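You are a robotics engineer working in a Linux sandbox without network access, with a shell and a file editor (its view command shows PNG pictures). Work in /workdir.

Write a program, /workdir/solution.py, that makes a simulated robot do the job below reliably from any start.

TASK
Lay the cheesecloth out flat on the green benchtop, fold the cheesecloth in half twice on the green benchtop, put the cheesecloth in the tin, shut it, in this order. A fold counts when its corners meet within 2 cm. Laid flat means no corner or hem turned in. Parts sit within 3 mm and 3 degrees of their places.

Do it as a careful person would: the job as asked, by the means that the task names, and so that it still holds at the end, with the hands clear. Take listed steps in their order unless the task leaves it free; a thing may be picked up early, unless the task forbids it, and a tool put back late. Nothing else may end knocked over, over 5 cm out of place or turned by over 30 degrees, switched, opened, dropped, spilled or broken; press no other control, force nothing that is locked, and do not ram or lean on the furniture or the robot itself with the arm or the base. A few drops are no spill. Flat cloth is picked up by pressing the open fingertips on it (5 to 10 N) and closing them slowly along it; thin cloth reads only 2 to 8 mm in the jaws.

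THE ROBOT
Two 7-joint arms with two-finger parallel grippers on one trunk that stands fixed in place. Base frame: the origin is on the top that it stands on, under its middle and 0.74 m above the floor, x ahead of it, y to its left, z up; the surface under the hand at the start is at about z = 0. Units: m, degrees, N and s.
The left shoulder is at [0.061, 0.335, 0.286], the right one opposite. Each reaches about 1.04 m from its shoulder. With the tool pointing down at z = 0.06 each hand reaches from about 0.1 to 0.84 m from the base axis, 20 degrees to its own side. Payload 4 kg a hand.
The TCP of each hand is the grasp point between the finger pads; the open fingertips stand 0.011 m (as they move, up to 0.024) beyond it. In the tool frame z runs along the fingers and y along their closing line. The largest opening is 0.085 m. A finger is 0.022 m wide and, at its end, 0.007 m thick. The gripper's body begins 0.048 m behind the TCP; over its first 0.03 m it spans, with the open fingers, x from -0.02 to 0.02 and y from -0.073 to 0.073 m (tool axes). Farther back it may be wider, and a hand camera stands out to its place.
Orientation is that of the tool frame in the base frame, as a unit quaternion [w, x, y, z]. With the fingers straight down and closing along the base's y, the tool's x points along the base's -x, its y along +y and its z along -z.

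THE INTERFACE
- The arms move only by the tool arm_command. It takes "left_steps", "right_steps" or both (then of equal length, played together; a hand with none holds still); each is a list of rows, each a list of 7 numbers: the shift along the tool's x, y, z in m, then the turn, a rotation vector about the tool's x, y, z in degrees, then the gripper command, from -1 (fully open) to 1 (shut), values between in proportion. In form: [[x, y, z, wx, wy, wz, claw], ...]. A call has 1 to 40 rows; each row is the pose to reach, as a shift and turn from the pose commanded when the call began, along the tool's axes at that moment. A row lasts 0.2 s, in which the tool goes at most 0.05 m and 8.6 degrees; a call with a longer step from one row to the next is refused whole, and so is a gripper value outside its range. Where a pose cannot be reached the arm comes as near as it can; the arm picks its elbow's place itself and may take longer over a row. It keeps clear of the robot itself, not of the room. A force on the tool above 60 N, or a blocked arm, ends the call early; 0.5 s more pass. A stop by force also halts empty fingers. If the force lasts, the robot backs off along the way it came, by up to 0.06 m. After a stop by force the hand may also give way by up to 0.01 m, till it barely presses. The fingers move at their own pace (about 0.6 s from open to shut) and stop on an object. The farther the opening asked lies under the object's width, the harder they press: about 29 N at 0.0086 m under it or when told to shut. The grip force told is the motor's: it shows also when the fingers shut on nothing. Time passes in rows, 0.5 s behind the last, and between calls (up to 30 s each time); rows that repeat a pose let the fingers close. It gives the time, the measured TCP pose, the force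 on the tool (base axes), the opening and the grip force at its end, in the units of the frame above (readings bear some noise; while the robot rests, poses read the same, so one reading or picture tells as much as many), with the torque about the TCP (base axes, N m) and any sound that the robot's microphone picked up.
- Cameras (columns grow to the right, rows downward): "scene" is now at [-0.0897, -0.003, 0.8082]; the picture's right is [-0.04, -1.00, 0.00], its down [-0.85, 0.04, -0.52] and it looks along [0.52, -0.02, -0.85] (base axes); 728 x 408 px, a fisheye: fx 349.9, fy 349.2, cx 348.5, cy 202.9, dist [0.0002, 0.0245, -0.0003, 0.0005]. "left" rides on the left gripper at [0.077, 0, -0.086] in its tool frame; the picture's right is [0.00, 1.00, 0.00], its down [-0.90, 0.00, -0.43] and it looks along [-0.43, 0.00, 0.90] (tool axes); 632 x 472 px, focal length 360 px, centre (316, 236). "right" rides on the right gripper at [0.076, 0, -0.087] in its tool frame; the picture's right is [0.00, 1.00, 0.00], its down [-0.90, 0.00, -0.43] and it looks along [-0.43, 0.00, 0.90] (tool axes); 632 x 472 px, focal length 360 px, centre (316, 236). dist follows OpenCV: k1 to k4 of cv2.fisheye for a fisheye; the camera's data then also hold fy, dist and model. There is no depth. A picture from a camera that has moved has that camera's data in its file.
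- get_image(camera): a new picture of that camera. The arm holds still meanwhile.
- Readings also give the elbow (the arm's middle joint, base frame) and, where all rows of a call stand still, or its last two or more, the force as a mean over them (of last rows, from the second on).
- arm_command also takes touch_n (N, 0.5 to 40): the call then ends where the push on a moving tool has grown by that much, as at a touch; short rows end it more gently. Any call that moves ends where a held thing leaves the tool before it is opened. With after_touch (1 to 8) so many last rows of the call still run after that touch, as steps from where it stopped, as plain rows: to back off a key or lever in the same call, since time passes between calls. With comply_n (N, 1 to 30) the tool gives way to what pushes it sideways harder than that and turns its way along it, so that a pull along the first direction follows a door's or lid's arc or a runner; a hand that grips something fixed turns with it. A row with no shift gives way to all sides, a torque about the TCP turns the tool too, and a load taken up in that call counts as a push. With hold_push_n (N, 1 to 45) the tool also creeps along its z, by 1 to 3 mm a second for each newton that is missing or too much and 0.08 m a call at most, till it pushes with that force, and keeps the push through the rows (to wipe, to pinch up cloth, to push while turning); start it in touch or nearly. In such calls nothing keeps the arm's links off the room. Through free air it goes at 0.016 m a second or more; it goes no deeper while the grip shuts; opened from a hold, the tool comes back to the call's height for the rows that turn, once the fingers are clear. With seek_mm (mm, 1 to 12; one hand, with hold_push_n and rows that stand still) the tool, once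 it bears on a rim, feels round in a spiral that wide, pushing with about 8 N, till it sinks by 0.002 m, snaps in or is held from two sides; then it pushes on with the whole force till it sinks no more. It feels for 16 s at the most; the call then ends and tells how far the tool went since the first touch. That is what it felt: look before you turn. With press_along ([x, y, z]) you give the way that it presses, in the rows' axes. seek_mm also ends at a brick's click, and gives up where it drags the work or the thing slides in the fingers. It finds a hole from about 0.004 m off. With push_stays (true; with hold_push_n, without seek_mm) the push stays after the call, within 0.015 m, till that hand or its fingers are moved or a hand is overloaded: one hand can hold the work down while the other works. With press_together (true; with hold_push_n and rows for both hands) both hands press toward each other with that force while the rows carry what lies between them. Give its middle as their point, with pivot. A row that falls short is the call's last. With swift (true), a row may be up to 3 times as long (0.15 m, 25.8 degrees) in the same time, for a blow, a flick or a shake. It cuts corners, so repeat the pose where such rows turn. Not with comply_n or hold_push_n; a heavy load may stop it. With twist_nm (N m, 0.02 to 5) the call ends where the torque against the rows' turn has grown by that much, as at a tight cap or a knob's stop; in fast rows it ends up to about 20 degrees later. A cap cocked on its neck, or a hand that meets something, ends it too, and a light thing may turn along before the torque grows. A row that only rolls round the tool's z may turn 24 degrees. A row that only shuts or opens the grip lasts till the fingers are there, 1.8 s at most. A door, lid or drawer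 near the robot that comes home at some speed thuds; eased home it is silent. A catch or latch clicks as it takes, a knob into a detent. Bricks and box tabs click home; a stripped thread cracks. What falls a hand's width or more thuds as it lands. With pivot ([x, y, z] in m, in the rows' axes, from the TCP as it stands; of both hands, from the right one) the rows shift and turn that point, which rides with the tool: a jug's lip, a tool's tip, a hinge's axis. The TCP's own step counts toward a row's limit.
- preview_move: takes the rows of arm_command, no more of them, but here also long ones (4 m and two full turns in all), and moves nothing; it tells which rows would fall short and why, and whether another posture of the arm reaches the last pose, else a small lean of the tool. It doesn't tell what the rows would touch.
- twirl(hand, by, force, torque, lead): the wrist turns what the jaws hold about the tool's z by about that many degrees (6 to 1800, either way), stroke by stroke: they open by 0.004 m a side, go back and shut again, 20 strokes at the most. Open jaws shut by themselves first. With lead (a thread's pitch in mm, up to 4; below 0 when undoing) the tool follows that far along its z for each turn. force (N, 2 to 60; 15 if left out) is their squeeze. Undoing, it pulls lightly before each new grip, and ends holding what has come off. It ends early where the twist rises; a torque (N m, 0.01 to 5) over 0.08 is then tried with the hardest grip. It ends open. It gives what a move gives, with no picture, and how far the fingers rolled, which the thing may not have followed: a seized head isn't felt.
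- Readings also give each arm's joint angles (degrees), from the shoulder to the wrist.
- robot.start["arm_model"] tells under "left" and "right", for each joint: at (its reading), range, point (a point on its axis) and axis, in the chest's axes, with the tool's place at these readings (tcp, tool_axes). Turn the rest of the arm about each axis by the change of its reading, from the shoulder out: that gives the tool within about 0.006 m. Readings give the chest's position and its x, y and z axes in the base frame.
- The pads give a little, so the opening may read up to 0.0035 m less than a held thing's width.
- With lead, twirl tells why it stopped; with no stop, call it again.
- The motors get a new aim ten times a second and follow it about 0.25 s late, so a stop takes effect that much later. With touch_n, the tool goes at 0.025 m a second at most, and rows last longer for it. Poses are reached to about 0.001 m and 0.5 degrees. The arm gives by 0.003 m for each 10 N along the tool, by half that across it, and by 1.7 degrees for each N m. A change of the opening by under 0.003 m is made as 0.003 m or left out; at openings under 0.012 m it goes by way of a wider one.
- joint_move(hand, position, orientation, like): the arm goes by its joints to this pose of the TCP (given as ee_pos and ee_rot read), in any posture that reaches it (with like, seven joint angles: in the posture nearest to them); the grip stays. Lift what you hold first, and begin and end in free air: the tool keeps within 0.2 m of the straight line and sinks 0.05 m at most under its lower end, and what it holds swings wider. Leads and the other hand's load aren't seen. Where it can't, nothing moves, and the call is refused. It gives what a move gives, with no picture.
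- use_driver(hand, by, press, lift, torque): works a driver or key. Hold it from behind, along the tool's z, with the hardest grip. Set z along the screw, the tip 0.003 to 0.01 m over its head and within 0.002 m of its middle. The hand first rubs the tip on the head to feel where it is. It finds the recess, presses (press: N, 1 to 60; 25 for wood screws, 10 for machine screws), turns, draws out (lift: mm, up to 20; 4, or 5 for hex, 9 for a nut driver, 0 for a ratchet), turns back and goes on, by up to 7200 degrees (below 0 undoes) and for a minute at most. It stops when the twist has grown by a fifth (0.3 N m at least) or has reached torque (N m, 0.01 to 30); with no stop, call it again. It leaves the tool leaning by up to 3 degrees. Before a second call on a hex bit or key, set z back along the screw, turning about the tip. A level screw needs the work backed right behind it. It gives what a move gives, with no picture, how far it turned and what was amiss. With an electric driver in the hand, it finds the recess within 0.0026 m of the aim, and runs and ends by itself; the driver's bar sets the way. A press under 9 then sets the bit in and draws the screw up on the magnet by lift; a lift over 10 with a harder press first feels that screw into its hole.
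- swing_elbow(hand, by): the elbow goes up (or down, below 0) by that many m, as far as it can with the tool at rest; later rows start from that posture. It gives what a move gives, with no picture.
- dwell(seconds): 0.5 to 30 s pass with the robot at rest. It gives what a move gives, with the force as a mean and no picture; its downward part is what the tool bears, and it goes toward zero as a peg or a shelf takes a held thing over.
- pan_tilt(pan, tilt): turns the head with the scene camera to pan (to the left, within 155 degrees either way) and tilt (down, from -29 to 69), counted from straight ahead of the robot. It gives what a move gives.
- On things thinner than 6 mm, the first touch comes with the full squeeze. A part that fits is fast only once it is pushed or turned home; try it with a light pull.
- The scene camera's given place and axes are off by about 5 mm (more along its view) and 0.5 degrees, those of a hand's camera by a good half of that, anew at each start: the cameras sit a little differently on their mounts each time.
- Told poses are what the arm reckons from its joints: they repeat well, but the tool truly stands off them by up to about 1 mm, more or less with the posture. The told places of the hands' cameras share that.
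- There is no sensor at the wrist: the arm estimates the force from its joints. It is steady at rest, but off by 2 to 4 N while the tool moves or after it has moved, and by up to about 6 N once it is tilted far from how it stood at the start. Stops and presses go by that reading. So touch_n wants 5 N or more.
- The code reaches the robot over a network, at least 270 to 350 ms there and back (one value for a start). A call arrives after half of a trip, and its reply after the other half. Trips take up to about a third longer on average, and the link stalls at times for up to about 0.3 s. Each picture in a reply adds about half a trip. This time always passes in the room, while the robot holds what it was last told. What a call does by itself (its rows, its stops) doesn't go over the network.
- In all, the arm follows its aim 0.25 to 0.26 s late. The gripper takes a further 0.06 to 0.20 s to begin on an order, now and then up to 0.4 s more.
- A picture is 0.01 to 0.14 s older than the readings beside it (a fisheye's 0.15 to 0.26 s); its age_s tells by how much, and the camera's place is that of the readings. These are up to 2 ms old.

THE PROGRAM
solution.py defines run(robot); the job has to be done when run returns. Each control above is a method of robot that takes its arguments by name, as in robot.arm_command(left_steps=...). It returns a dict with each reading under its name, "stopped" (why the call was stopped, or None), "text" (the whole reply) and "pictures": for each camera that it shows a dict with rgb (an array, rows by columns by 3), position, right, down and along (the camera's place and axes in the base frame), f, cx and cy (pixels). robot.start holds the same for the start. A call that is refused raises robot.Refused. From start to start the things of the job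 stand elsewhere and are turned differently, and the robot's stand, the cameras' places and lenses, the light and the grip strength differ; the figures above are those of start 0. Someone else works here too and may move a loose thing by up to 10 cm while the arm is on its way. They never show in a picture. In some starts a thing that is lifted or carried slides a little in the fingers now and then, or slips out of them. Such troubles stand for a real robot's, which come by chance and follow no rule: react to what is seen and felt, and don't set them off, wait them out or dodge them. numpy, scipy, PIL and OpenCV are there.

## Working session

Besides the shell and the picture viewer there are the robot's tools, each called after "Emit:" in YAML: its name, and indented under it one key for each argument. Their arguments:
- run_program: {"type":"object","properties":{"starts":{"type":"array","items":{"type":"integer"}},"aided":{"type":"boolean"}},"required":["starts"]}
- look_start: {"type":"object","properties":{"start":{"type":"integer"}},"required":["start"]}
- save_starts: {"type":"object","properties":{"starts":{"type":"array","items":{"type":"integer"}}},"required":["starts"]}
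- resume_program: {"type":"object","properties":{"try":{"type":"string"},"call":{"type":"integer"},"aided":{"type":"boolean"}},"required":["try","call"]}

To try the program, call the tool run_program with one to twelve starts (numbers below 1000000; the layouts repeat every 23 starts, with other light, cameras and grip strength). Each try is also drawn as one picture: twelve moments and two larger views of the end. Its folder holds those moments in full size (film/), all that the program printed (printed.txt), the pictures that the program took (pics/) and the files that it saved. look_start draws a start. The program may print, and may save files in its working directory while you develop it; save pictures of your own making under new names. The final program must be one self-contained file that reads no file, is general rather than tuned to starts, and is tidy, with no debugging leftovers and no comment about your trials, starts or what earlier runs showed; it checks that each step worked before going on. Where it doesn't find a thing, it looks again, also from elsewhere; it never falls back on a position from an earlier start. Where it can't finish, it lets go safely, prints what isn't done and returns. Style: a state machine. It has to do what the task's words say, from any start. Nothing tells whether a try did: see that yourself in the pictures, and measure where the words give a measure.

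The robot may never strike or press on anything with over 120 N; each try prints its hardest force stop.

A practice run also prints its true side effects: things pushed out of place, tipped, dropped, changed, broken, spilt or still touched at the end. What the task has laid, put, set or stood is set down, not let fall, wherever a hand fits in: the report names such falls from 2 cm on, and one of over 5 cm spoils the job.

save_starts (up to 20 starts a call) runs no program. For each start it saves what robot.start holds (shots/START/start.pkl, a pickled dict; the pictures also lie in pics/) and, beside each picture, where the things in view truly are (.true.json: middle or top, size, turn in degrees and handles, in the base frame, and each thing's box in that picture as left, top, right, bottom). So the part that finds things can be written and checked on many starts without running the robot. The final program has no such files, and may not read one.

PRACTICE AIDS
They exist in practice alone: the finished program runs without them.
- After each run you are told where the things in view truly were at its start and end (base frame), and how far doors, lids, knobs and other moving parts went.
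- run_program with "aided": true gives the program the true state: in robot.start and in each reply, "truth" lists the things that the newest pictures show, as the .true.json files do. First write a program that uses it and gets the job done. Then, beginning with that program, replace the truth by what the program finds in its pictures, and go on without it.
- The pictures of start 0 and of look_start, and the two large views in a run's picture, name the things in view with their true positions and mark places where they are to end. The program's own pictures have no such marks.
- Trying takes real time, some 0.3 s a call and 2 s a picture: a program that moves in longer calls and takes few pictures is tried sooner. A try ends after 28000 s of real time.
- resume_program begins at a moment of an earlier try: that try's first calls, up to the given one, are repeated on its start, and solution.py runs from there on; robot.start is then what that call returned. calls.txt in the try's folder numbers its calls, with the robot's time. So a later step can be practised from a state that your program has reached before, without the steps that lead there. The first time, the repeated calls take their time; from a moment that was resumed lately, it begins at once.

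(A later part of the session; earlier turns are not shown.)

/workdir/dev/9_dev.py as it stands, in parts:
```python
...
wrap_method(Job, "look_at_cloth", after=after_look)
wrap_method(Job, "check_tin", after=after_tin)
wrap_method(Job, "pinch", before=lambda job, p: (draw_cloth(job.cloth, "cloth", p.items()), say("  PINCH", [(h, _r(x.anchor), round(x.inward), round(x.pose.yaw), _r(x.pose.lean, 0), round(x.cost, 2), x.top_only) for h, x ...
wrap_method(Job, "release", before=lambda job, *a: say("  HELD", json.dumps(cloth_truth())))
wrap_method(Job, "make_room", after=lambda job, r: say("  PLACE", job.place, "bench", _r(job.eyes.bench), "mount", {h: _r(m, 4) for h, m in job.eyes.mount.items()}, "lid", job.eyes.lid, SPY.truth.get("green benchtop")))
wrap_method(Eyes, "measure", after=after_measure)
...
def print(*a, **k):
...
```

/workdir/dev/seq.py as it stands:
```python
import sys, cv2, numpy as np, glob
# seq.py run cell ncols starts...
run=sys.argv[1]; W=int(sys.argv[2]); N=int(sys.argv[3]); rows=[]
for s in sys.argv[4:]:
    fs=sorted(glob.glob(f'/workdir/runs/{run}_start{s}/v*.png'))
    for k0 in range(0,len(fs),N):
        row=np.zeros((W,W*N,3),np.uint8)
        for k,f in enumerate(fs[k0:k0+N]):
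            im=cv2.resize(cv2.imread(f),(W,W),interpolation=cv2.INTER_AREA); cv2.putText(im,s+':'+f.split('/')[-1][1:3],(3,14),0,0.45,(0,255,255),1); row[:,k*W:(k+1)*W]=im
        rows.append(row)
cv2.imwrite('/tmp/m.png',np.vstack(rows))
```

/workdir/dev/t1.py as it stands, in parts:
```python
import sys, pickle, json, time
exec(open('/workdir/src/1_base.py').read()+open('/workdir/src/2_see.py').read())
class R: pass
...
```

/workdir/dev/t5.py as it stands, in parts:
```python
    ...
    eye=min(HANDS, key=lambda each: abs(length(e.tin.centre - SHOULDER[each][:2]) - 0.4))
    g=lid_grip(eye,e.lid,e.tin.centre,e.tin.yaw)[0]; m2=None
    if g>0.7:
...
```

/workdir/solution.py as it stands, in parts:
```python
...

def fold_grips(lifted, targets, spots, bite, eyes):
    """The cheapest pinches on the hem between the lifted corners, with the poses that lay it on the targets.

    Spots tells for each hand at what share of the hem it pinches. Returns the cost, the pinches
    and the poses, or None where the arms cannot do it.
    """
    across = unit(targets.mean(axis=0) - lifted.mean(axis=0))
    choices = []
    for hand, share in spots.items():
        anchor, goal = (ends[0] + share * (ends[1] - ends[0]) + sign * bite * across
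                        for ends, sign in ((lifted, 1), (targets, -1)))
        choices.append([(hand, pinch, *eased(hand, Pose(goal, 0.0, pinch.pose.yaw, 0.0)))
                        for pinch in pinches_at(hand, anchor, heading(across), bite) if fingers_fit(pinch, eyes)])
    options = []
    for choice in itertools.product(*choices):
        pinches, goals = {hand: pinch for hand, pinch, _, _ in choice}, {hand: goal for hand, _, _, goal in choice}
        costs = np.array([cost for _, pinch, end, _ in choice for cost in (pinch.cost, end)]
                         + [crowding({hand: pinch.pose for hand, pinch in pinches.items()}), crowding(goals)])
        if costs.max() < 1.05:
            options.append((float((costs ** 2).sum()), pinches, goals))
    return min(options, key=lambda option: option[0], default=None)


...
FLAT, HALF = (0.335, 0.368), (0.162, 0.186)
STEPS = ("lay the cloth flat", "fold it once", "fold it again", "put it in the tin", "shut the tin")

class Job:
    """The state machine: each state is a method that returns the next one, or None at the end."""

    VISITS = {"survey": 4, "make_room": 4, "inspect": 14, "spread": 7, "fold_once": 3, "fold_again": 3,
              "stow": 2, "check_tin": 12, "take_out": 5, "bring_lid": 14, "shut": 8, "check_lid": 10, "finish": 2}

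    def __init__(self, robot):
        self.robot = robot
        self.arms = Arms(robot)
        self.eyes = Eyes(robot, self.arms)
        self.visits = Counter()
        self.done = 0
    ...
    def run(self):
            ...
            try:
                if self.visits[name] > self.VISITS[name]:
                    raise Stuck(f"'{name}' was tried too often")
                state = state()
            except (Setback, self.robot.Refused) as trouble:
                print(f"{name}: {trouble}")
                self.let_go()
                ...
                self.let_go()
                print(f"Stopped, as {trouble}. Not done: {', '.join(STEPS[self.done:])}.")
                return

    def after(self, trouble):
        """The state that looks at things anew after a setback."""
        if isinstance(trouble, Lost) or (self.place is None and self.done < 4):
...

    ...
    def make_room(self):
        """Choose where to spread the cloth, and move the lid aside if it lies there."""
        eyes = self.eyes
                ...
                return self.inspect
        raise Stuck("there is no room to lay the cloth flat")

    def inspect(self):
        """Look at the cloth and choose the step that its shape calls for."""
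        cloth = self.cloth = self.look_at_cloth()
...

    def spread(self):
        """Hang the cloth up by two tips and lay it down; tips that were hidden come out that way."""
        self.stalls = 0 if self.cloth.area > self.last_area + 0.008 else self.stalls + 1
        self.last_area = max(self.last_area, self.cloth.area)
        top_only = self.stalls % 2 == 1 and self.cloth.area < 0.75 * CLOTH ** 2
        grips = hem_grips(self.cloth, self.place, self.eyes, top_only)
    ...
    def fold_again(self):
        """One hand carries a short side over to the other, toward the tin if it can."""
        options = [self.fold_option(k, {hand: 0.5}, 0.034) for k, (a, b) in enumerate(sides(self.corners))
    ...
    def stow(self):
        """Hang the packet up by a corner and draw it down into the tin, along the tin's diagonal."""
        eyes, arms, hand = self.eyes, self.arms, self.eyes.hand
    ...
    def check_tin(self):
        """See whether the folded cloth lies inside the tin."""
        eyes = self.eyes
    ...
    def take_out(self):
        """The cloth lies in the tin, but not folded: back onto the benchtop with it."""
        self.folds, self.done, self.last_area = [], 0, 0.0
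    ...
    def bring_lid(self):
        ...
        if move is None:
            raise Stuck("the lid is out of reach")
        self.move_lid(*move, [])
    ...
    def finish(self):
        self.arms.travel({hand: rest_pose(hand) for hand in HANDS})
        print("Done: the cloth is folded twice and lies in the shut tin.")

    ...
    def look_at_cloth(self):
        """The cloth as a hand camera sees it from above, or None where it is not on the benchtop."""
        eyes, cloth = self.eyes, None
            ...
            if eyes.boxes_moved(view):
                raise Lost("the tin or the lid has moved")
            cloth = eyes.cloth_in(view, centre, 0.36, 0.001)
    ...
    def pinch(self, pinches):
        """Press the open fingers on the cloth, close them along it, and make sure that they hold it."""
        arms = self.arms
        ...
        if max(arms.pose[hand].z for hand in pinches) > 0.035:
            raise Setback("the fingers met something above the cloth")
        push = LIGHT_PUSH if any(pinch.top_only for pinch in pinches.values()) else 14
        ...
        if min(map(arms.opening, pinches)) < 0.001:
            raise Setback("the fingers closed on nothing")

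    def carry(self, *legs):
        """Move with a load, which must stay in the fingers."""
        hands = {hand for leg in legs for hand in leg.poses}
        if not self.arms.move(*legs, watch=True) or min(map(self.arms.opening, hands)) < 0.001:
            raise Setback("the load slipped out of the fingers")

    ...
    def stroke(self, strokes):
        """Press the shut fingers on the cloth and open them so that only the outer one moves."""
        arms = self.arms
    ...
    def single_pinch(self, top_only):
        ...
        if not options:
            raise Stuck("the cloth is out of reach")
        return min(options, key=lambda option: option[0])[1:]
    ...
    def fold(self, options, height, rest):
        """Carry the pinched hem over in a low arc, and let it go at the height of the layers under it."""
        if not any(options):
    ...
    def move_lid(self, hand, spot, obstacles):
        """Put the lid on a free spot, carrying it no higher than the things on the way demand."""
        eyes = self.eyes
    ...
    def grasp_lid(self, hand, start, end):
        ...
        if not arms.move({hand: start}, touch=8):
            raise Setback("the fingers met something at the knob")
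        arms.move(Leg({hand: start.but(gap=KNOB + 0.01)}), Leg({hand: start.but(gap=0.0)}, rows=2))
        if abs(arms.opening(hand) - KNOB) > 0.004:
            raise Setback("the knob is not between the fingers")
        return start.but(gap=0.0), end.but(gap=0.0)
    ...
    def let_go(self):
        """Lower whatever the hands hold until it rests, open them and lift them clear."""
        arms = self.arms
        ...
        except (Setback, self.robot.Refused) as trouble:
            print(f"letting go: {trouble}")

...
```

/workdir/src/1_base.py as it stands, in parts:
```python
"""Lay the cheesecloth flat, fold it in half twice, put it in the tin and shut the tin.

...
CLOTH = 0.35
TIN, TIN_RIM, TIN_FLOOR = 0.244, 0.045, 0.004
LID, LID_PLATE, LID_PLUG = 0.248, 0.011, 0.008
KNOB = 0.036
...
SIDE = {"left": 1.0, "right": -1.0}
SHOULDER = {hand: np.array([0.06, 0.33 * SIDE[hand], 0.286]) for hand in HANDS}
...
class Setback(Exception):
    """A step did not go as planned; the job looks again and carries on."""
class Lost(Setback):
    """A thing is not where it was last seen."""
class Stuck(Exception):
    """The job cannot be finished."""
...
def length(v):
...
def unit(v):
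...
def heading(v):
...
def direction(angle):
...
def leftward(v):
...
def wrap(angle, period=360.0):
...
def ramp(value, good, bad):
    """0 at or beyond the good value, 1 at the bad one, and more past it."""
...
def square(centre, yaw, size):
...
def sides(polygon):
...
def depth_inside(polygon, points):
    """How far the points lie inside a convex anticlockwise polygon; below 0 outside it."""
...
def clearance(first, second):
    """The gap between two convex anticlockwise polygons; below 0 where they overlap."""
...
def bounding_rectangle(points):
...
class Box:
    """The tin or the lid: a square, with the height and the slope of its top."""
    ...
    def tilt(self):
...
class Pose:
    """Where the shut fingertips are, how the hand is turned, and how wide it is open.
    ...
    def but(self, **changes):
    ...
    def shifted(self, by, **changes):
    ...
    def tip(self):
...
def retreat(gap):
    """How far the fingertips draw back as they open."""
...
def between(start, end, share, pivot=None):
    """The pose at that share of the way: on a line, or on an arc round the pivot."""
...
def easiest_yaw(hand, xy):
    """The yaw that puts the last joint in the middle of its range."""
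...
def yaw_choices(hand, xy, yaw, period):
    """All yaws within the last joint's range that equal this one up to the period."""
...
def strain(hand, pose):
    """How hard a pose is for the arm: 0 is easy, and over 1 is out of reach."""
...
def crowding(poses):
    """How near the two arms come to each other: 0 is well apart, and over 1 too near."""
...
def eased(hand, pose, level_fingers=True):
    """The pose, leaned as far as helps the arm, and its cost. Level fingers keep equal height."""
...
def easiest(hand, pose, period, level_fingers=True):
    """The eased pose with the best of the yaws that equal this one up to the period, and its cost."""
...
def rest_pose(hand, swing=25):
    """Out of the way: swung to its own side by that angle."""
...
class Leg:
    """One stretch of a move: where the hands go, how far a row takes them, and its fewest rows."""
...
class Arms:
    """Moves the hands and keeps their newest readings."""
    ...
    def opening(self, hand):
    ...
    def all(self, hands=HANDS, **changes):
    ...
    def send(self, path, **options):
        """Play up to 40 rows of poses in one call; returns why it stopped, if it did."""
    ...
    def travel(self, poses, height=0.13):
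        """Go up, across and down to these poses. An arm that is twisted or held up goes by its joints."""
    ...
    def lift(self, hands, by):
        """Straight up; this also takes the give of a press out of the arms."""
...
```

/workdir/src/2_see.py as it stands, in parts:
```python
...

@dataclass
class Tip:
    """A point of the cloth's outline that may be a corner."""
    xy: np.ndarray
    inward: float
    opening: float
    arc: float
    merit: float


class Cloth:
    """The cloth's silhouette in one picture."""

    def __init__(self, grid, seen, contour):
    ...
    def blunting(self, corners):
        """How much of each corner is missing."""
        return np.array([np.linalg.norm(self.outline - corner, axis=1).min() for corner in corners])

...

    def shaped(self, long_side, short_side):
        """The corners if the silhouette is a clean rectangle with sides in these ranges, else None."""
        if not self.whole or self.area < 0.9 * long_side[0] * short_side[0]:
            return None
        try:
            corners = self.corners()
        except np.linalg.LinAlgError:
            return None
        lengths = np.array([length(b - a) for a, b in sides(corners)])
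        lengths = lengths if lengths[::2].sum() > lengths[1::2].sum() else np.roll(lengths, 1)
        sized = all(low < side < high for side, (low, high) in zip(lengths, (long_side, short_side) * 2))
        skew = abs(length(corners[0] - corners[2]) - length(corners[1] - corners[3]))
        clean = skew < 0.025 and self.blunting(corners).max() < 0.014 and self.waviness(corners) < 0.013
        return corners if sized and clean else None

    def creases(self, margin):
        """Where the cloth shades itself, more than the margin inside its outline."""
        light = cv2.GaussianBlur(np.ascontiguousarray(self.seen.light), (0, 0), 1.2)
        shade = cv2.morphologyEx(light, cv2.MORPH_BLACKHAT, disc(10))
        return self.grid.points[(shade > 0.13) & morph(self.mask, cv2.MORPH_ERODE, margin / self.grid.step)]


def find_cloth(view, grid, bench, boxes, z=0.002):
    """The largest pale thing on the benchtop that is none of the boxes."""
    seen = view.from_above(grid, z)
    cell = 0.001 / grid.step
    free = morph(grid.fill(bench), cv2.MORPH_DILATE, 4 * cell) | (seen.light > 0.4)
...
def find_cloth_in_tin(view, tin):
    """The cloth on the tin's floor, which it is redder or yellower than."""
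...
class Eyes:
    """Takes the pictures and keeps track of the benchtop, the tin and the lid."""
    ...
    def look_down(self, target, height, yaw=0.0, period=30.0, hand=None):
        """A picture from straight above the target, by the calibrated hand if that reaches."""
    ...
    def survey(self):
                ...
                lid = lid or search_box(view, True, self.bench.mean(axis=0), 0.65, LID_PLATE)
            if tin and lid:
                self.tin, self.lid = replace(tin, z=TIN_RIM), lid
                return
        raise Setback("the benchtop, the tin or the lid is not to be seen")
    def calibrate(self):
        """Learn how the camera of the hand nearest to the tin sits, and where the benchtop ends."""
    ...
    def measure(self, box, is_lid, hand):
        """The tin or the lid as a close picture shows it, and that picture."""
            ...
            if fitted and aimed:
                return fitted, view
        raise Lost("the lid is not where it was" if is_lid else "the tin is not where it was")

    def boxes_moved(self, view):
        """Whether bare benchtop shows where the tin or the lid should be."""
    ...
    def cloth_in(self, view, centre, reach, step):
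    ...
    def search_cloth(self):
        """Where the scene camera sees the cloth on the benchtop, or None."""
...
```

Emit:
resume_program:
  try: "036_start19"
  call: 57
  aided: true

```text
start 19: the program ran to its end; ended at 407 s after 96 calls; force stops 0; side effects: none; picture: runs/041_start19/film.png
truly, at the start (base frame, m): cheesecloth middle [0.406, -0.018, 0.02], its own corners [[0.323, -0.079, 0.001], [0.369, 0.035, 0.001], [0.383, 0.098, 0.041], [0.464, -0.122, 0.002]], 27% lying open; green benchtop top [0.28, -0.05, 0.0], turned -90.0 degrees; cloth tin top [0.471, 0.386, 0.004], turned -83.0 degrees; tin middle [0.471, 0.386, 0.023], turned -83.0 degrees; blue tin lid middle [0.35, -0.439, 0.022], turned -59.0 degrees
truly, at the end (base frame, m): cheesecloth middle [0.234, 0.009, 0.003], its own corners [[0.158, -0.168, 0.001], [0.155, 0.185, 0.001], [0.205, 0.158, 0.004], [0.187, -0.136, 0.002]], 49% lying open; green benchtop top [0.28, -0.05, 0.0], turned -90.0 degrees; cloth tin top [0.471, 0.386, 0.004], turned -83.0 degrees; tin middle [0.471, 0.386, 0.023], turned -83.0 degrees; blue tin lid middle [0.35, -0.439, 0.022], turned -59.0 degrees
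```

```bash
cd /workdir; grep "TRIAL\|CRASH\|Error\|hold_push" runs/041_start19/log.txt | cut -c1-170; python3 dev/seq.py 041 330 6 19
```

```text
    #7 t=199.3 rows=4 {'hold_push_n': 3}  ('l', [0.271, 0.128, 0.026], [2.0, -0.0, 1.0], 0.0366, [42, 32, -2])
    #8 t=202.1 rows=5 {'hold_push_n': 3}  ('l', [0.271, 0.128, 0.027], [1.0, 1.0, 4.0], 0.0011, [43, 32, -1])
TRIAL 3 0.05 0.031 0.0011 [[0.218, 0.166, 0.001], [0.227, 0.15, 0.018]]
    #18 t=223.3 rows=4 {'hold_push_n': 5}  ('r', [0.262, -0.152, 0.025], [1.0, 0.0, 6.0], 0.0366, [28, 32, -9])
    #19 t=225.9 rows=5 {'hold_push_n': 5}  ('r', [0.262, -0.152, 0.027], [1.0, -0.0, 7.0], 0.0022, [30, 32, -8])
TRIAL 5 0.05 0.031 0.0022 [[0.214, -0.182, 0.001], [0.237, -0.152, 0.049]]
    #30 t=248.4 rows=4 {'hold_push_n': 7}  ('l', [0.248, 0.137, 0.025], [0.0, 2.0, 9.0], 0.0374, [36, 32, -12])
    #31 t=255.8 rows=5 {'hold_push_n': 7}  ('l', [0.249, 0.136, 0.027], [1.0, 0.0, 5.0], 0.003, [37, 32, -11])
TRIAL 7 0.05 0.031 0.0022 [[0.201, 0.164, 0.001], [0.235, 0.174, 0.062]]
    #40 t=273.8 rows=4 {'hold_push_n': 10}  ('r', [0.241, -0.147, 0.025], [-1.0, 3.0, 9.0], 0.0374, [39, 33, -13])
    #41 t=281.2 rows=5 {'hold_push_n': 10}  ('r', [0.241, -0.146, 0.026], [1.0, 1.0, 11.0], 0.003, [39, 33, -13])
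TRIAL 10 0.05 0.031 0.003 [[0.242, -0.175, 0.044], [0.229, -0.142, 0.056]]
    #53 t=306.5 rows=4 {'hold_push_n': 4}  ('l', [0.255, 0.111, 0.025], [1.0, 1.0, 3.0], 0.0377, [48, 32, 0])
    #54 t=313.7 rows=5 {'hold_push_n': 4}  ('l', [0.255, 0.11, 0.026], [0.0, 1.0, 4.0], 0.0015, [47, 32, -1])
TRIAL 4 0.08 0.031 0.0015 [[0.198, 0.171, 0.001], [0.236, 0.174, 0.007]]
    #64 t=334.4 rows=4 {'hold_push_n': 7}  ('r', [0.24, -0.125, 0.026], [1.0, 0.0, 3.0], 0.0366, [46, 32, -4])
    #65 t=337.1 rows=5 {'hold_push_n': 7}  ('r', [0.24, -0.125, 0.027], [1.0, -3.0, 8.0], 0.0019, [46, 31, -4])
TRIAL 7 0.08 0.031 0.0019 [[0.181, -0.172, 0.001], [0.214, -0.112, 0.036]]
    #77 t=363.4 rows=4 {'hold_push_n': 4}  ('l', [0.213, 0.128, 0.028], [-0.0, 1.0, 5.0], 0.0263, [82, 34, 18])
    #78 t=370.3 rows=5 {'hold_push_n': 4}  ('l', [0.213, 0.128, 0.028], [0.0, 0.0, 4.0], 0.0048, [82, 34, 18])
TRIAL 4 0.06 0.02 0.0015 [[0.168, 0.178, 0.001], [0.206, 0.156, 0.018]]
    #88 t=393.1 rows=4 {'hold_push_n': 7}  ('r', [0.204, -0.123, 0.028], [1.0, 2.0, 6.0], 0.0266, [72, 33, 0])
    #89 t=395.5 rows=5 {'hold_push_n': 7}  ('r', [0.204, -0.123, 0.029], [2.0, 2.0, 7.0], 0.0011, [72, 33, 0])
TRIAL 7 0.06 0.02 0.0011 [[0.163, -0.169, 0.001], [0.202, -0.129, 0.027]]
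```

View /tmp/m.png

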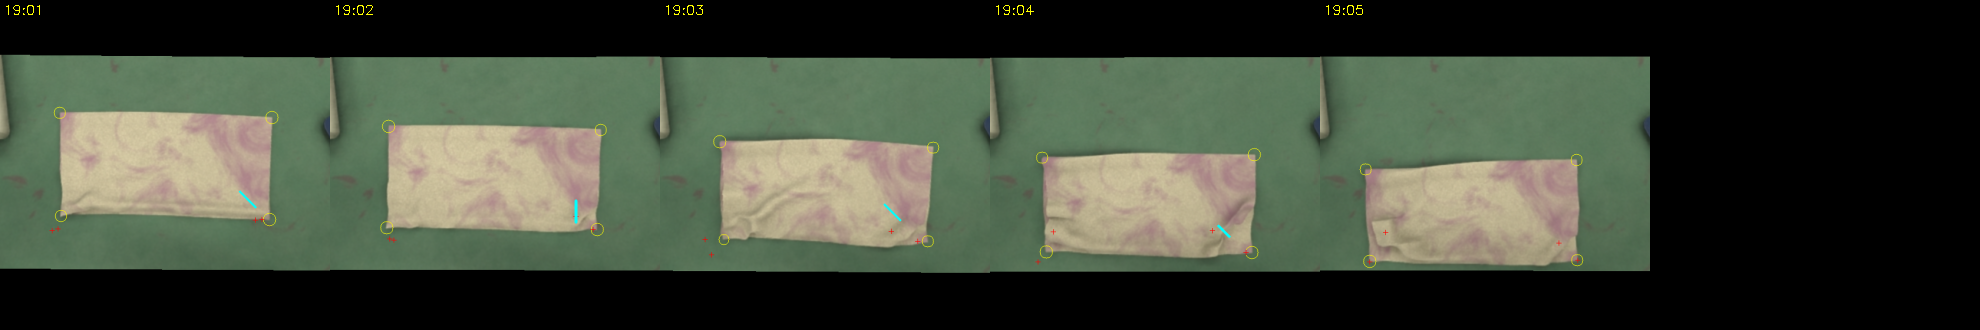

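```bash
cd /workdir; cat > src/3_plan.py <<'E'


# ---------------------------------------------------------------- planning

BITE, HEM_MARGIN, SIDE_MARGIN = 0.031, 0.006, 0.015
HEM_DROP, DIAGONAL_DROP = CLOTH - BITE, 0.26
NARROWEST_HOLD, WIDEST_HOLD = 0.22, 0.43
LID_ROOM = 0.035


@dataclass
class Pinch:
    """An open hand on the cloth, and the anchor, where its fingers meet when they are shut.

    At a hem the outer finger starts beside the cloth and ploughs all layers against the inner
    one. With top_only both fingers start on the cloth and gather its top layer alone.
    """
    pose: Pose
    anchor: np.ndarray
    inward: float
    cost: float
    top_only: bool


def pinches_at(hand, anchor, inward, bite=BITE, top_only=False, tilt=3.0):
    """The ways in which a hand can pinch at the anchor, closing along the inward heading.

    The tilt lowers the outer finger, or below 0 the inner one.
    """
    way, gap = direction(inward), bite + HEM_MARGIN
    centre, lean = (anchor, 0 * way) if top_only else (anchor - way * gap / 2, -tilt * way)
    options = [eased(hand, Pose(centre, 0.0, yaw, gap, lean)) for yaw in yaw_choices(hand, centre, inward + 90, 180)]
    return [Pinch(pose, anchor, inward, cost, top_only) for cost, pose in options]


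def strokes_at(hand, edge, outward, reach):
    """The ways to iron up to an edge: a pinch in reverse, whose inner finger pins the cloth."""
    return pinches_at(hand, edge - reach * direction(outward), outward + 180, reach, tilt=-1.5)


def fingers_fit(pinch, eyes):
    """Whether the fingers come down on the benchtop and clear of the tin and the lid."""
    along, across = direction(pinch.inward), leftward(direction(pinch.inward))

    def footprint(half_length, half_width):
        return np.array([pinch.pose.xy + a * half_length * along + b * half_width * across
                         for a, b in ((1, 1), (-1, 1), (-1, -1), (1, -1))])

    half = pinch.pose.gap / 2
    return (depth_inside(eyes.bench, footprint(half + 0.002, 0.003)).min() > 0
            and clearance(footprint(half + 0.028, 0.02 + length(pinch.pose.lean) * 0.0008), eyes.tin.outline()) > 0
            and clearance(footprint(half + 0.015, 0.016), eyes.lid.outline()) > 0)


def leaned_apart(pinches):
    """The pinches with the wrists leaned away from each other as far as they need, and the cost of it all."""
    options = []
    for angle in (0, 8, 16, 24):
        poses = {}
        for hand, pinch in pinches.items():
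            way = direction(pinch.pose.yaw)
            away = pinch.anchor - np.mean([other.anchor for other in pinches.values()], axis=0)
            poses[hand] = pinch.pose.but(lean=np.add(pinch.pose.lean, way * angle * np.sign(way @ away)))
        tight = crowding(poses)
        costs = [tight] + [strain(hand, pose) + length(pose.lean) * 0.015 for hand, pose in poses.items()]
        options.append((costs, {hand: replace(pinches[hand], pose=pose) for hand, pose in poses.items()}))
        if tight == 0:
            break
    return min(options, key=lambda option: total(option[0]))


def total(costs):
    """The cost of several demands together; without end where one of them cannot be met."""
    return sum(cost ** 2 for cost in costs) if max(costs) < 1 else math.inf


@dataclass
class Workplace:
    """Where the flat cloth is to lie, the way it is laid, and the run-up that the arms allow."""
    centre: np.ndarray
    yaw: float
    run_up: float

    def point(self, ahead, left):
        return self.centre + ahead * direction(self.yaw) + left * direction(self.yaw + 90)

    def outline(self):
        return square(self.centre, self.yaw, CLOTH)

    def stages(self, drop=HEM_DROP):
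        """Laying cloth that hangs by that drop: how far the hands are from their goal, and how high.

        The free hem touches down on a shallow slope, so that it trails and is not tucked under.
        """
        if OLD_LAYING:
            return [(min(back, self.run_up - max(0.0, HEM_DROP - z)), z) for back, z in
                    ((0.40, 0.38), (0.345, 0.315), (0.21, 0.14), (0.09, 0.04), (0.02, 0.012), (0.0, 0.006))]
        return ((self.run_up, HEM_DROP + 0.05), (self.run_up - 0.005, drop + 0.016),
                (max(self.run_up - 0.125, drop - 0.04), drop - 0.034), (0.16, 0.14), (0.06, 0.04), (0.02, 0.012), (0.0, 0.006))

    def holding(self, hand, span, yaw, stage):
        """The cost and the pose of a hand at a stage of the laying, that span from the other hand."""
        back, z = stage
        return eased(hand, Pose(self.point(CLOTH / 2 - BITE - back, SIDE[hand] * span / 2), z, yaw, 0.0), z < 0.1)

    def reach_costs(self):
        """What it costs the arms to hang the cloth up here and to pinch its near and its far corners."""
        costs = []
        for back, z in (self.stages()[0], (CLOTH - 2 * BITE, 0.0), (0.0, 0.0)):
            spots = {hand: self.point(CLOTH / 2 - BITE - back, SIDE[hand] * (CLOTH / 2 - SIDE_MARGIN)) for hand in HANDS}
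            options = {hand: easiest(hand, Pose(spots[hand], z, self.yaw + 90, 0.0), 180, z < 0.1) for hand in HANDS}
            costs += [cost for cost, _ in options.values()] + [crowding({hand: options[hand][1] for hand in HANDS})]
        return costs


def workplaces(eyes):
    """Places for the flat cloth, by the room round them and the ease of reach. The lid may have to make way."""
    roomy = []
    for x, y, yaw in itertools.product(np.arange(0.28, 0.56, 0.015), np.arange(-0.18, 0.19, 0.02), range(-45, 46, 15)):
        place = Workplace(np.array([x, y]), float(yaw), 0.0)
        outline = place.outline()
        edge = ramp(depth_inside(eyes.bench, outline).min(), 0.045, 0.012)
        near_tin = ramp(clearance(outline, eyes.tin.outline()), 0.08, 0.025) if edge < 1 else 1
        if near_tin < 1:
            near_lid = ramp(clearance(outline, eyes.lid.outline()), 0.06, LID_ROOM)
            near_posts = max(ramp(length(place.point(-0.16, SIDE[hand] * 0.16) - SHOULDER[hand][:2]), 0.27, 0.1)
                             for hand in HANDS)
            room = edge ** 2 + near_tin ** 2 + 0.3 * min(near_lid, 1) + 0.02 * near_lid + abs(yaw) / 70 + 8 * y ** 2
            roomy.append((room + near_posts ** 2, room, place))
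    rated = []
    for _, room, place in sorted(roomy, key=lambda entry: entry[0])[:60]:
        for run_up in (0.43, 0.40, 0.37, 0.34):
            option = replace(place, run_up=run_up)
            costs = np.array(option.reach_costs())
            rated.append((room + (costs ** 2).sum() + 10 * ramp(costs.max(), 0.9, 1.9) + 5 * (0.43 - run_up), option))
            if costs[:3].max() < 0.3:
                break
    return [place for _, place in sorted(rated, key=lambda entry: entry[0])]


def tip_pinches(hand, tip, sense, top_only):
    """The ways to pinch a tip. A square one is pinched across the hem that follows (sense 1) or precedes it."""
    turn = sense * max(0.0, 45 - max(0.0, abs(tip.opening - 90) - 10))
    depth = 0.05 if top_only else 0.035 + 0.015 * ramp(tip.opening, 70, 40)
    anchor = tip.xy + depth * direction(tip.inward + 0.42 * turn)
    return pinches_at(hand, anchor, tip.inward + turn, top_only=top_only)


def hem_doubt(cloth, tips, start, end):
    """How unlikely it is that two tips, the end anticlockwise from the start, are the ends of one hem."""
    arc = (end.arc - start.arc) % cloth.girth
    passed = [tip.merit for tip in tips if 0 < (tip.arc - start.arc) % cloth.girth < arc]
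    usual = min(CLOTH, cloth.girth / 4)
    return (2 - start.merit - end.merit + 0.6 * max(passed + [0.0]) + ramp(arc, usual + 0.04, usual + 0.22)
            + ramp(arc / usual, 0.8, 0.25) + ramp(length(end.xy - start.xy), CLOTH + 0.015, CLOTH + 0.07))


def best_hem_grip(cloth, place, eyes, bias, top_only):
    """The two-handed grip on the tips that most likely end one hem: the pinches and the yaws to lay it with.

    bias(start, end) adds to the doubt about two tips, and top_only(tip) tells how to pinch one.
    Laying the cloth turned over leaves the pinched pleats on top, where they can be ironed.
    """
    tips = cloth.tips()[:8]
    light = [top_only(tip) for tip in tips]
    unturned = 0.15 + ramp(cloth.area / CLOTH ** 2, 0.6, 0.95)

    def reachable(hand, k, sense):
        return [pinch for pinch in tip_pinches(hand, tips[k], sense, light[k]) if fingers_fit(pinch, eyes)]

    best = math.inf, None
    for doubt, first, second in sorted((hem_doubt(cloth, tips, tips[a], tips[b]) + bias(tips[a], tips[b]), a, b)
                                       for a, b in itertools.permutations(range(len(tips)), 2)):
        if doubt > best[0]:
            break
        for turned_over in (True, False):
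            left, right = ((first, 1), (second, -1)) if turned_over else ((second, -1), (first, 1))
            for pair in itertools.product(reachable("left", *left), reachable("right", *right)):
                cost, grip = hem_grip(dict(zip(HANDS, pair)), place, turned_over)
                best = min(best, (doubt + cost + (0 if turned_over else unturned), grip), key=lambda option: option[0])
    return best[1]


def hem_grip(pinches, place, turned_over):
    """The cost of lifting and laying the cloth with these pinches, and the grip."""
    apart = pinches["left"].anchor - pinches["right"].anchor
    swing = abs(wrap(heading(apart) - place.yaw - 90))
    if swing > 115 or max(pinch.cost for pinch in pinches.values()) > 1:
        return math.inf, None
    costs, pinches = leaned_apart(pinches)
    inward, span = place.yaw + (0 if turned_over else 180), max(length(apart), NARROWEST_HOLD)
    yaws, hang = {}, {}
    for hand, pinch in pinches.items():
        wanted = pinch.pose.yaw + wrap(inward - pinch.inward)
        middle = easiest_yaw(hand, place.point(0.0, SIDE[hand] * span / 2))
        yaws[hand] = float(np.clip(wanted, middle - 135, middle + 135))
        (high, hang[hand]), (low, _) = (place.holding(hand, span, yaws[hand], place.stages()[k]) for k in (0, -1))
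        costs += [high, low, abs(wanted - yaws[hand]) / 60]
    costs.append(max(crowding({hand: between(pinches[hand].pose, hang[hand], share) for hand in HANDS})
                     for share in (0.25, 0.5, 0.75, 1)))
    return 0.4 * total(costs) + (swing / 180) ** 2, (pinches, yaws)


def fold_grips(lifted, targets, spots, bite, eyes):
    """The cheapest pinches on the hem between the lifted corners, with the poses that lay it on the targets.

    Spots tells for each hand at what share of the hem it pinches. Returns the cost, the pinches and the poses.
    """
    across = unit(targets.mean(axis=0) - lifted.mean(axis=0))
    choices = []
    for hand, share in spots.items():
        anchor, goal = (ends[0] + share * (ends[1] - ends[0]) + sign * bite * across
                        for ends, sign in ((lifted, 1), (targets, -1)))
        choices.append([(hand, pinch, *eased(hand, Pose(goal, 0.0, pinch.pose.yaw, 0.0)))
                        for pinch in pinches_at(hand, anchor, heading(across), bite) if fingers_fit(pinch, eyes)])
    options = [(math.inf, None, None)]
    for choice in itertools.product(*choices):
        pinches, goals = {hand: pinch for hand, pinch, _, _ in choice}, {hand: goal for hand, _, _, goal in choice}
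        costs = [cost for _, pinch, end, _ in choice for cost in (pinch.cost, end)]
        costs += [crowding({hand: pinch.pose for hand, pinch in pinches.items()}), crowding(goals)]
        options.append((total(costs), pinches, goals))
    return min(options, key=lambda option: option[0])


def knob_pose(lid, yaw, lean):
    """The open hand round the knob of a lid, leaning toward its yaw."""
    knob = lid.centre - 0.02 * np.array(lid.slope)
    return Pose(knob - direction(yaw) * 0.019 * math.sin(math.radians(lean)),
                lid.z + 0.005 + abs(lean) * 0.0002 + 0.03 * length(lid.slope), yaw, 0.075, direction(yaw) * lean)


def lid_grip(hand, lid, goal):
    """The cheapest grip that takes the lid to the goal: its cost, its first pose and its last."""
    options = []
    turn = wrap(goal.yaw - lid.yaw, 90)
    for lean in (0, 10, -10, 20, -20):
        for yaw in yaw_choices(hand, lid.centre, lid.yaw, 22.5):
            start, end = knob_pose(lid, yaw, lean), knob_pose(goal, yaw + turn, lean)
            cost = max(strain(hand, start), strain(hand, end)) + abs(lean) * 0.025 + 2 * abs(direction(yaw) @ lid.slope)
            options.append((cost + abs(yaw - easiest_yaw(hand, lid.centre)) / 2000, start, end))
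        if min(option[0] for option in options) < 0.25:
            break
    return min(options, key=lambda option: option[0])


def lid_move(eyes, keep_clear, to_hand=None):
    """A hand and a near, free spot for the lid, which to_hand must reach if it is given. None if there is none."""
    def reach(hand, lid):
        return easiest(hand, knob_pose(lid, 0.0, 0), 60)[0]

    posts = [square(foot, 0.0, 0.1) for foot in (np.zeros(2), *(SHOULDER[hand][:2] for hand in HANDS))]
    along, across = eyes.bench[1] - eyes.bench[0], eyes.bench[3] - eyes.bench[0]
    spots = []
    for a, b in itertools.product(*(np.arange(LID / 2 - 0.015, length(way) - LID / 2 + 0.02, 0.015)
                                    for way in (along, across))):
        spot = Box(eyes.bench[0] + a * unit(along) + b * unit(across), heading(along), LID, LID_PLATE)
        cramp = max(ramp(depth_inside(eyes.bench, spot.outline()).min(), 0.02, -0.025),
                    *(ramp(clearance(spot.outline(), other), 0.05, 0.01)
                      for other in (eyes.tin.outline(), *posts, *keep_clear)))
        remote = ramp(length(spot.centre - SHOULDER[to_hand][:2]), 0.56, 0.8) if to_hand else 0.0
        spots += [(cramp ** 2 + remote + length(spot.centre - eyes.lid.centre), spot)] if cramp < 1 else []
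    taking, options = {hand: reach(hand, eyes.lid) for hand in HANDS}, []
    for (cost, spot), hand in itertools.product(sorted(spots, key=lambda entry: entry[0]), HANDS):
        if taking[hand] < 1 and all(cost < option[0] for option in options):
            effort = total([taking[hand], reach(hand, spot), reach(to_hand or hand, spot)])
            options += [(cost + 2 * effort, hand, spot)] if effort < math.inf else []
    return min(options, key=lambda option: option[0])[1:] if options else None
E
cat > src/4_job.py <<'E'


# ---------------------------------------------------------------- the job

FLAT, HALF = (0.333, 0.368), (0.162, 0.186)
EMPTY = 0.0006
STEPS = ("lay the cloth flat", "fold it once", "fold it again", "put it in the tin", "shut the tin")


class Job:
    """The state machine: each state is a method that returns the next one, or None at the end."""

    VISITS = {"survey": 6, "make_room": 6, "inspect": 24, "spread": 9, "iron": 8, "fold_once": 3, "fold_again": 3,
              "stow": 2, "check_tin": 12, "take_out": 5, "bring_lid": 16, "shut": 10, "check_lid": 10, "finish": 2}

    def __init__(self, robot):
        self.robot = robot
        self.arms = Arms(robot)
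        self.eyes = Eyes(robot, self.arms)
        self.dice = np.random.default_rng(0)
        self.visits = Counter()
        self.done = 0
        self.folds = []
        self.place = self.cloth = self.corners = self.expected = None
        self.flaws, self.ironings = [], 0
        self.last_held, self.held_a_hem = None, False
        self.best_area, self.stalls = 0.0, 0

    def run(self):
        state = self.survey
        while state:
            name = state.__name__
            self.visits[name] += 1
            try:
                if self.visits[name] > self.VISITS[name]:
                    raise Stuck(f"'{name}' was tried too often")
                state = state()
            except (Setback, self.robot.Refused) as trouble:
                print(f"{name}: {trouble}")
                self.let_go()
                state = self.after(trouble)
            except Stuck as trouble:
                self.let_go()
                print(f"Stopped, as {trouble}. Not done: {', '.join(STEPS[self.done:])}.")
                return

    def after(self, trouble):
        """The state that looks at things anew after a setback."""
        if isinstance(trouble, Lost) or (self.place is None and self.done < 4):
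            return self.survey
        return self.bring_lid if self.done >= 4 else self.inspect

    # ------------------------------------------------------------ states

    def survey(self):
        eyes = self.eyes
        eyes.survey()
        if self.done >= 4:
            return self.bring_lid
        self.place, self.cloth = None, eyes.search_cloth()
        if eyes.hand is None:
            eyes.calibrate()
        eyes.tin, _ = eyes.measure(eyes.tin, False, eyes.hand)
        return self.make_room

    def make_room(self):
        """Choose where to spread the cloth, and move the lid aside if it lies there."""
        eyes = self.eyes
        heap = [bounding_rectangle(self.cloth.outline)] if self.cloth else []
        for place in workplaces(eyes)[::2]:
            free = clearance(place.outline(), eyes.lid.outline()) > LID_ROOM
            move = None if free else lid_move(eyes, [square(place.centre, place.yaw, CLOTH + 2 * LID_ROOM), *heap])
            if free or move:
                if move:
                    self.move_lid(*move, heap)
                self.place = place
                self.expected = (self.cloth.centre, place.yaw) if self.cloth else None
                return self.inspect
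        raise Stuck("there is no room to lay the cloth flat")

    def inspect(self):
        """Look at the cloth and choose the step that its shape calls for."""
        cloth = self.cloth = self.look_at_cloth()
        if cloth is None:
            return self.check_tin
        shapes = ((FLAT, FLAT, self.fold_once), (FLAT, HALF, self.fold_again), (HALF, HALF, self.stow))
        for count, (long_side, short_side, state) in enumerate(shapes[:len(self.folds) + 1]):
            self.corners = cloth.shaped(long_side, short_side)
            if self.corners is None or depth_inside(self.eyes.bench, self.corners).min() < 0:
                continue
            self.folds = self.folds[:count]
            self.flaws = cloth.flaws(self.corners)
            if not self.flaws:
                self.done, self.best_area = count + 1, 0.0
                return state
            if self.ironings < 2:
                return self.iron
        self.folds, self.done = [], 0
        return self.spread

    def spread(self):
        """Hang the cloth up by two tips and lay it down; tips that were hidden come out that way.

        Chance has the more say in the choice of tips the longer the cloth has not come out any wider.
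        """
        self.stalls = 0 if self.cloth.area > self.best_area + 0.008 else self.stalls + 1
        self.best_area, self.ironings = max(self.best_area, self.cloth.area), 0
        layered = 0.36 < self.cloth.area / CLOTH ** 2 < 0.62

        def was_held(tip):
            return self.last_held is not None and np.linalg.norm(self.last_held - tip.xy, axis=1).min() < 0.07

        def bias(start, end):
            known = (-1.0 if self.held_a_hem else 1.5) if was_held(start) and was_held(end) else 0.0
            return known + 0.1 * min(self.stalls, 4) * self.dice.standard_normal()

        def top_only(tip):
            if was_held(tip):
                return layered and self.held_a_hem
            return layered and self.stalls > 0 and 65 < tip.opening < 130 and self.dice.random() < 0.7

        grip = best_hem_grip(self.cloth, self.place, self.eyes, bias, top_only)
        self.expected, self.last_held, self.held_a_hem = (self.place.centre, self.place.yaw), None, False
        if grip is None or self.stalls % 6 == 5:
            self.pull_out(*self.single_pinch())
        else:
            self.pinch(grip[0])
            self.lay(grip[1])
        return self.inspect

    def iron(self):
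        """Stroke turned corners and hems outward."""
        self.ironings += 1
        for edge, outward in self.flaws:
            options = [(stroke.cost + length(edge - SHOULDER[hand][:2]), hand, stroke) for hand in HANDS
                       for stroke in strokes_at(hand, edge, outward, 0.072) if stroke.cost < 1 and fingers_fit(stroke, self.eyes)]
            if options:
                _, hand, stroke = min(options, key=lambda option: option[0])
                self.approach({hand: stroke.pose.but(xy=stroke.anchor, gap=0.0)})
                self.stroke({hand: stroke})
        return self.inspect

    def fold_once(self):
        """Both hands carry one hem over to the opposite one, best the way that the cloth was laid."""
        share = FOLD_SIDE / CLOTH
        options = [self.fold_option(k, dict(zip(hands, (share, 1 - share))), BITE)
                   for k in range(4) for hands in (HANDS, HANDS[::-1])]
        return self.fold([replace(fold, cost=fold.cost + (1 - fold.across @ direction(self.place.yaw)) ** 0.5)
                          for fold in options], 0.10, 0.006)

    def fold_again(self):
        """One hand carries a short side over to the other, toward the tin if it can."""
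        options = [self.fold_option(k, {hand: 0.5 + FOLD_OFF * np.sign((b - a) @ self.folds[0])}, 0.034)
                   for k, (a, b) in enumerate(sides(self.corners)) if length(b - a) < 0.75 * CLOTH for hand in HANDS]
        return self.fold([replace(fold, cost=fold.cost + abs(length(fold.centre - SHOULDER[self.eyes.hand][:2]) - 0.45))
                          for fold in options], 0.05, 0.010)

    def stow(self):
        """Hang the packet up by a corner and draw it down into the tin, along the tin's diagonal."""
        eyes, arms, hand = self.eyes, self.arms, self.eyes.hand
        centre = self.corners.mean(axis=0)
        corner = max(self.corners, key=lambda point: STOW_SIGN * (point - centre) @ sum(self.folds))
        inward, half, bite = heading(centre - corner), CLOTH / 2 / math.sqrt(2), STOW_BITE
        options = []
        for pinch, k in itertools.product(pinches_at(hand, corner + bite * direction(inward), inward, bite), range(4)):
            way = eyes.tin.yaw + 45 + 90 * k
            turn = wrap(way + STOW_TURN - inward)
            path = [eased(hand, Pose(eyes.tin.centre + ahead * direction(way), z, pinch.pose.yaw + turn, 0.0), z < 0.1)
                    for ahead, z in ((0.01 - half, 0.30), (0.01 - half, 0.23), (0.05 - half, 0.16), (0.0, 0.087),
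                                     (half - bite - 0.01, 0.03), (half - bite + 0.005, 0.014))]
            cost = pinch.cost ** 2 + max(cost for cost, _ in path) ** 2 + abs(turn) / 1000
            options.append((cost, pinch, [pose for _, pose in path], direction(way)))
        _, pinch, path, way = min(options, key=lambda option: option[0])
        self.pinch({hand: pinch})
        held = arms.pose[hand].but(lean=(0.0, 0.0))
        self.carry(Leg({hand: held.shifted(0.04 * direction(inward), z=0.15)}, 0.02),
                   Leg({hand: eased(hand, held.shifted(0.1 * direction(inward), z=0.30), False)[1]}, 0.02),
                   Leg({hand: path[0]}, 0.025, arc=True), Leg({hand: path[0]}, rows=3))
        self.carry(*(Leg({hand: pose}, 0.015) for pose in path[1:]))
        self.release([hand], STOW_SWEEP * way, 0.07)
        return self.check_tin

    def check_tin(self):
        """See whether the folded cloth lies inside the tin."""
        eyes = self.eyes
        eyes.tin, view = eyes.measure(eyes.tin, False, eyes.hand)
        self.cloth = find_cloth_in_tin(view, eyes.tin)
        outside = eyes.cloth_in(view, eyes.tin.centre, 0.22, 0.001)
        if self.cloth is None or outside is not None:
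            self.expected = None
            return self.inspect
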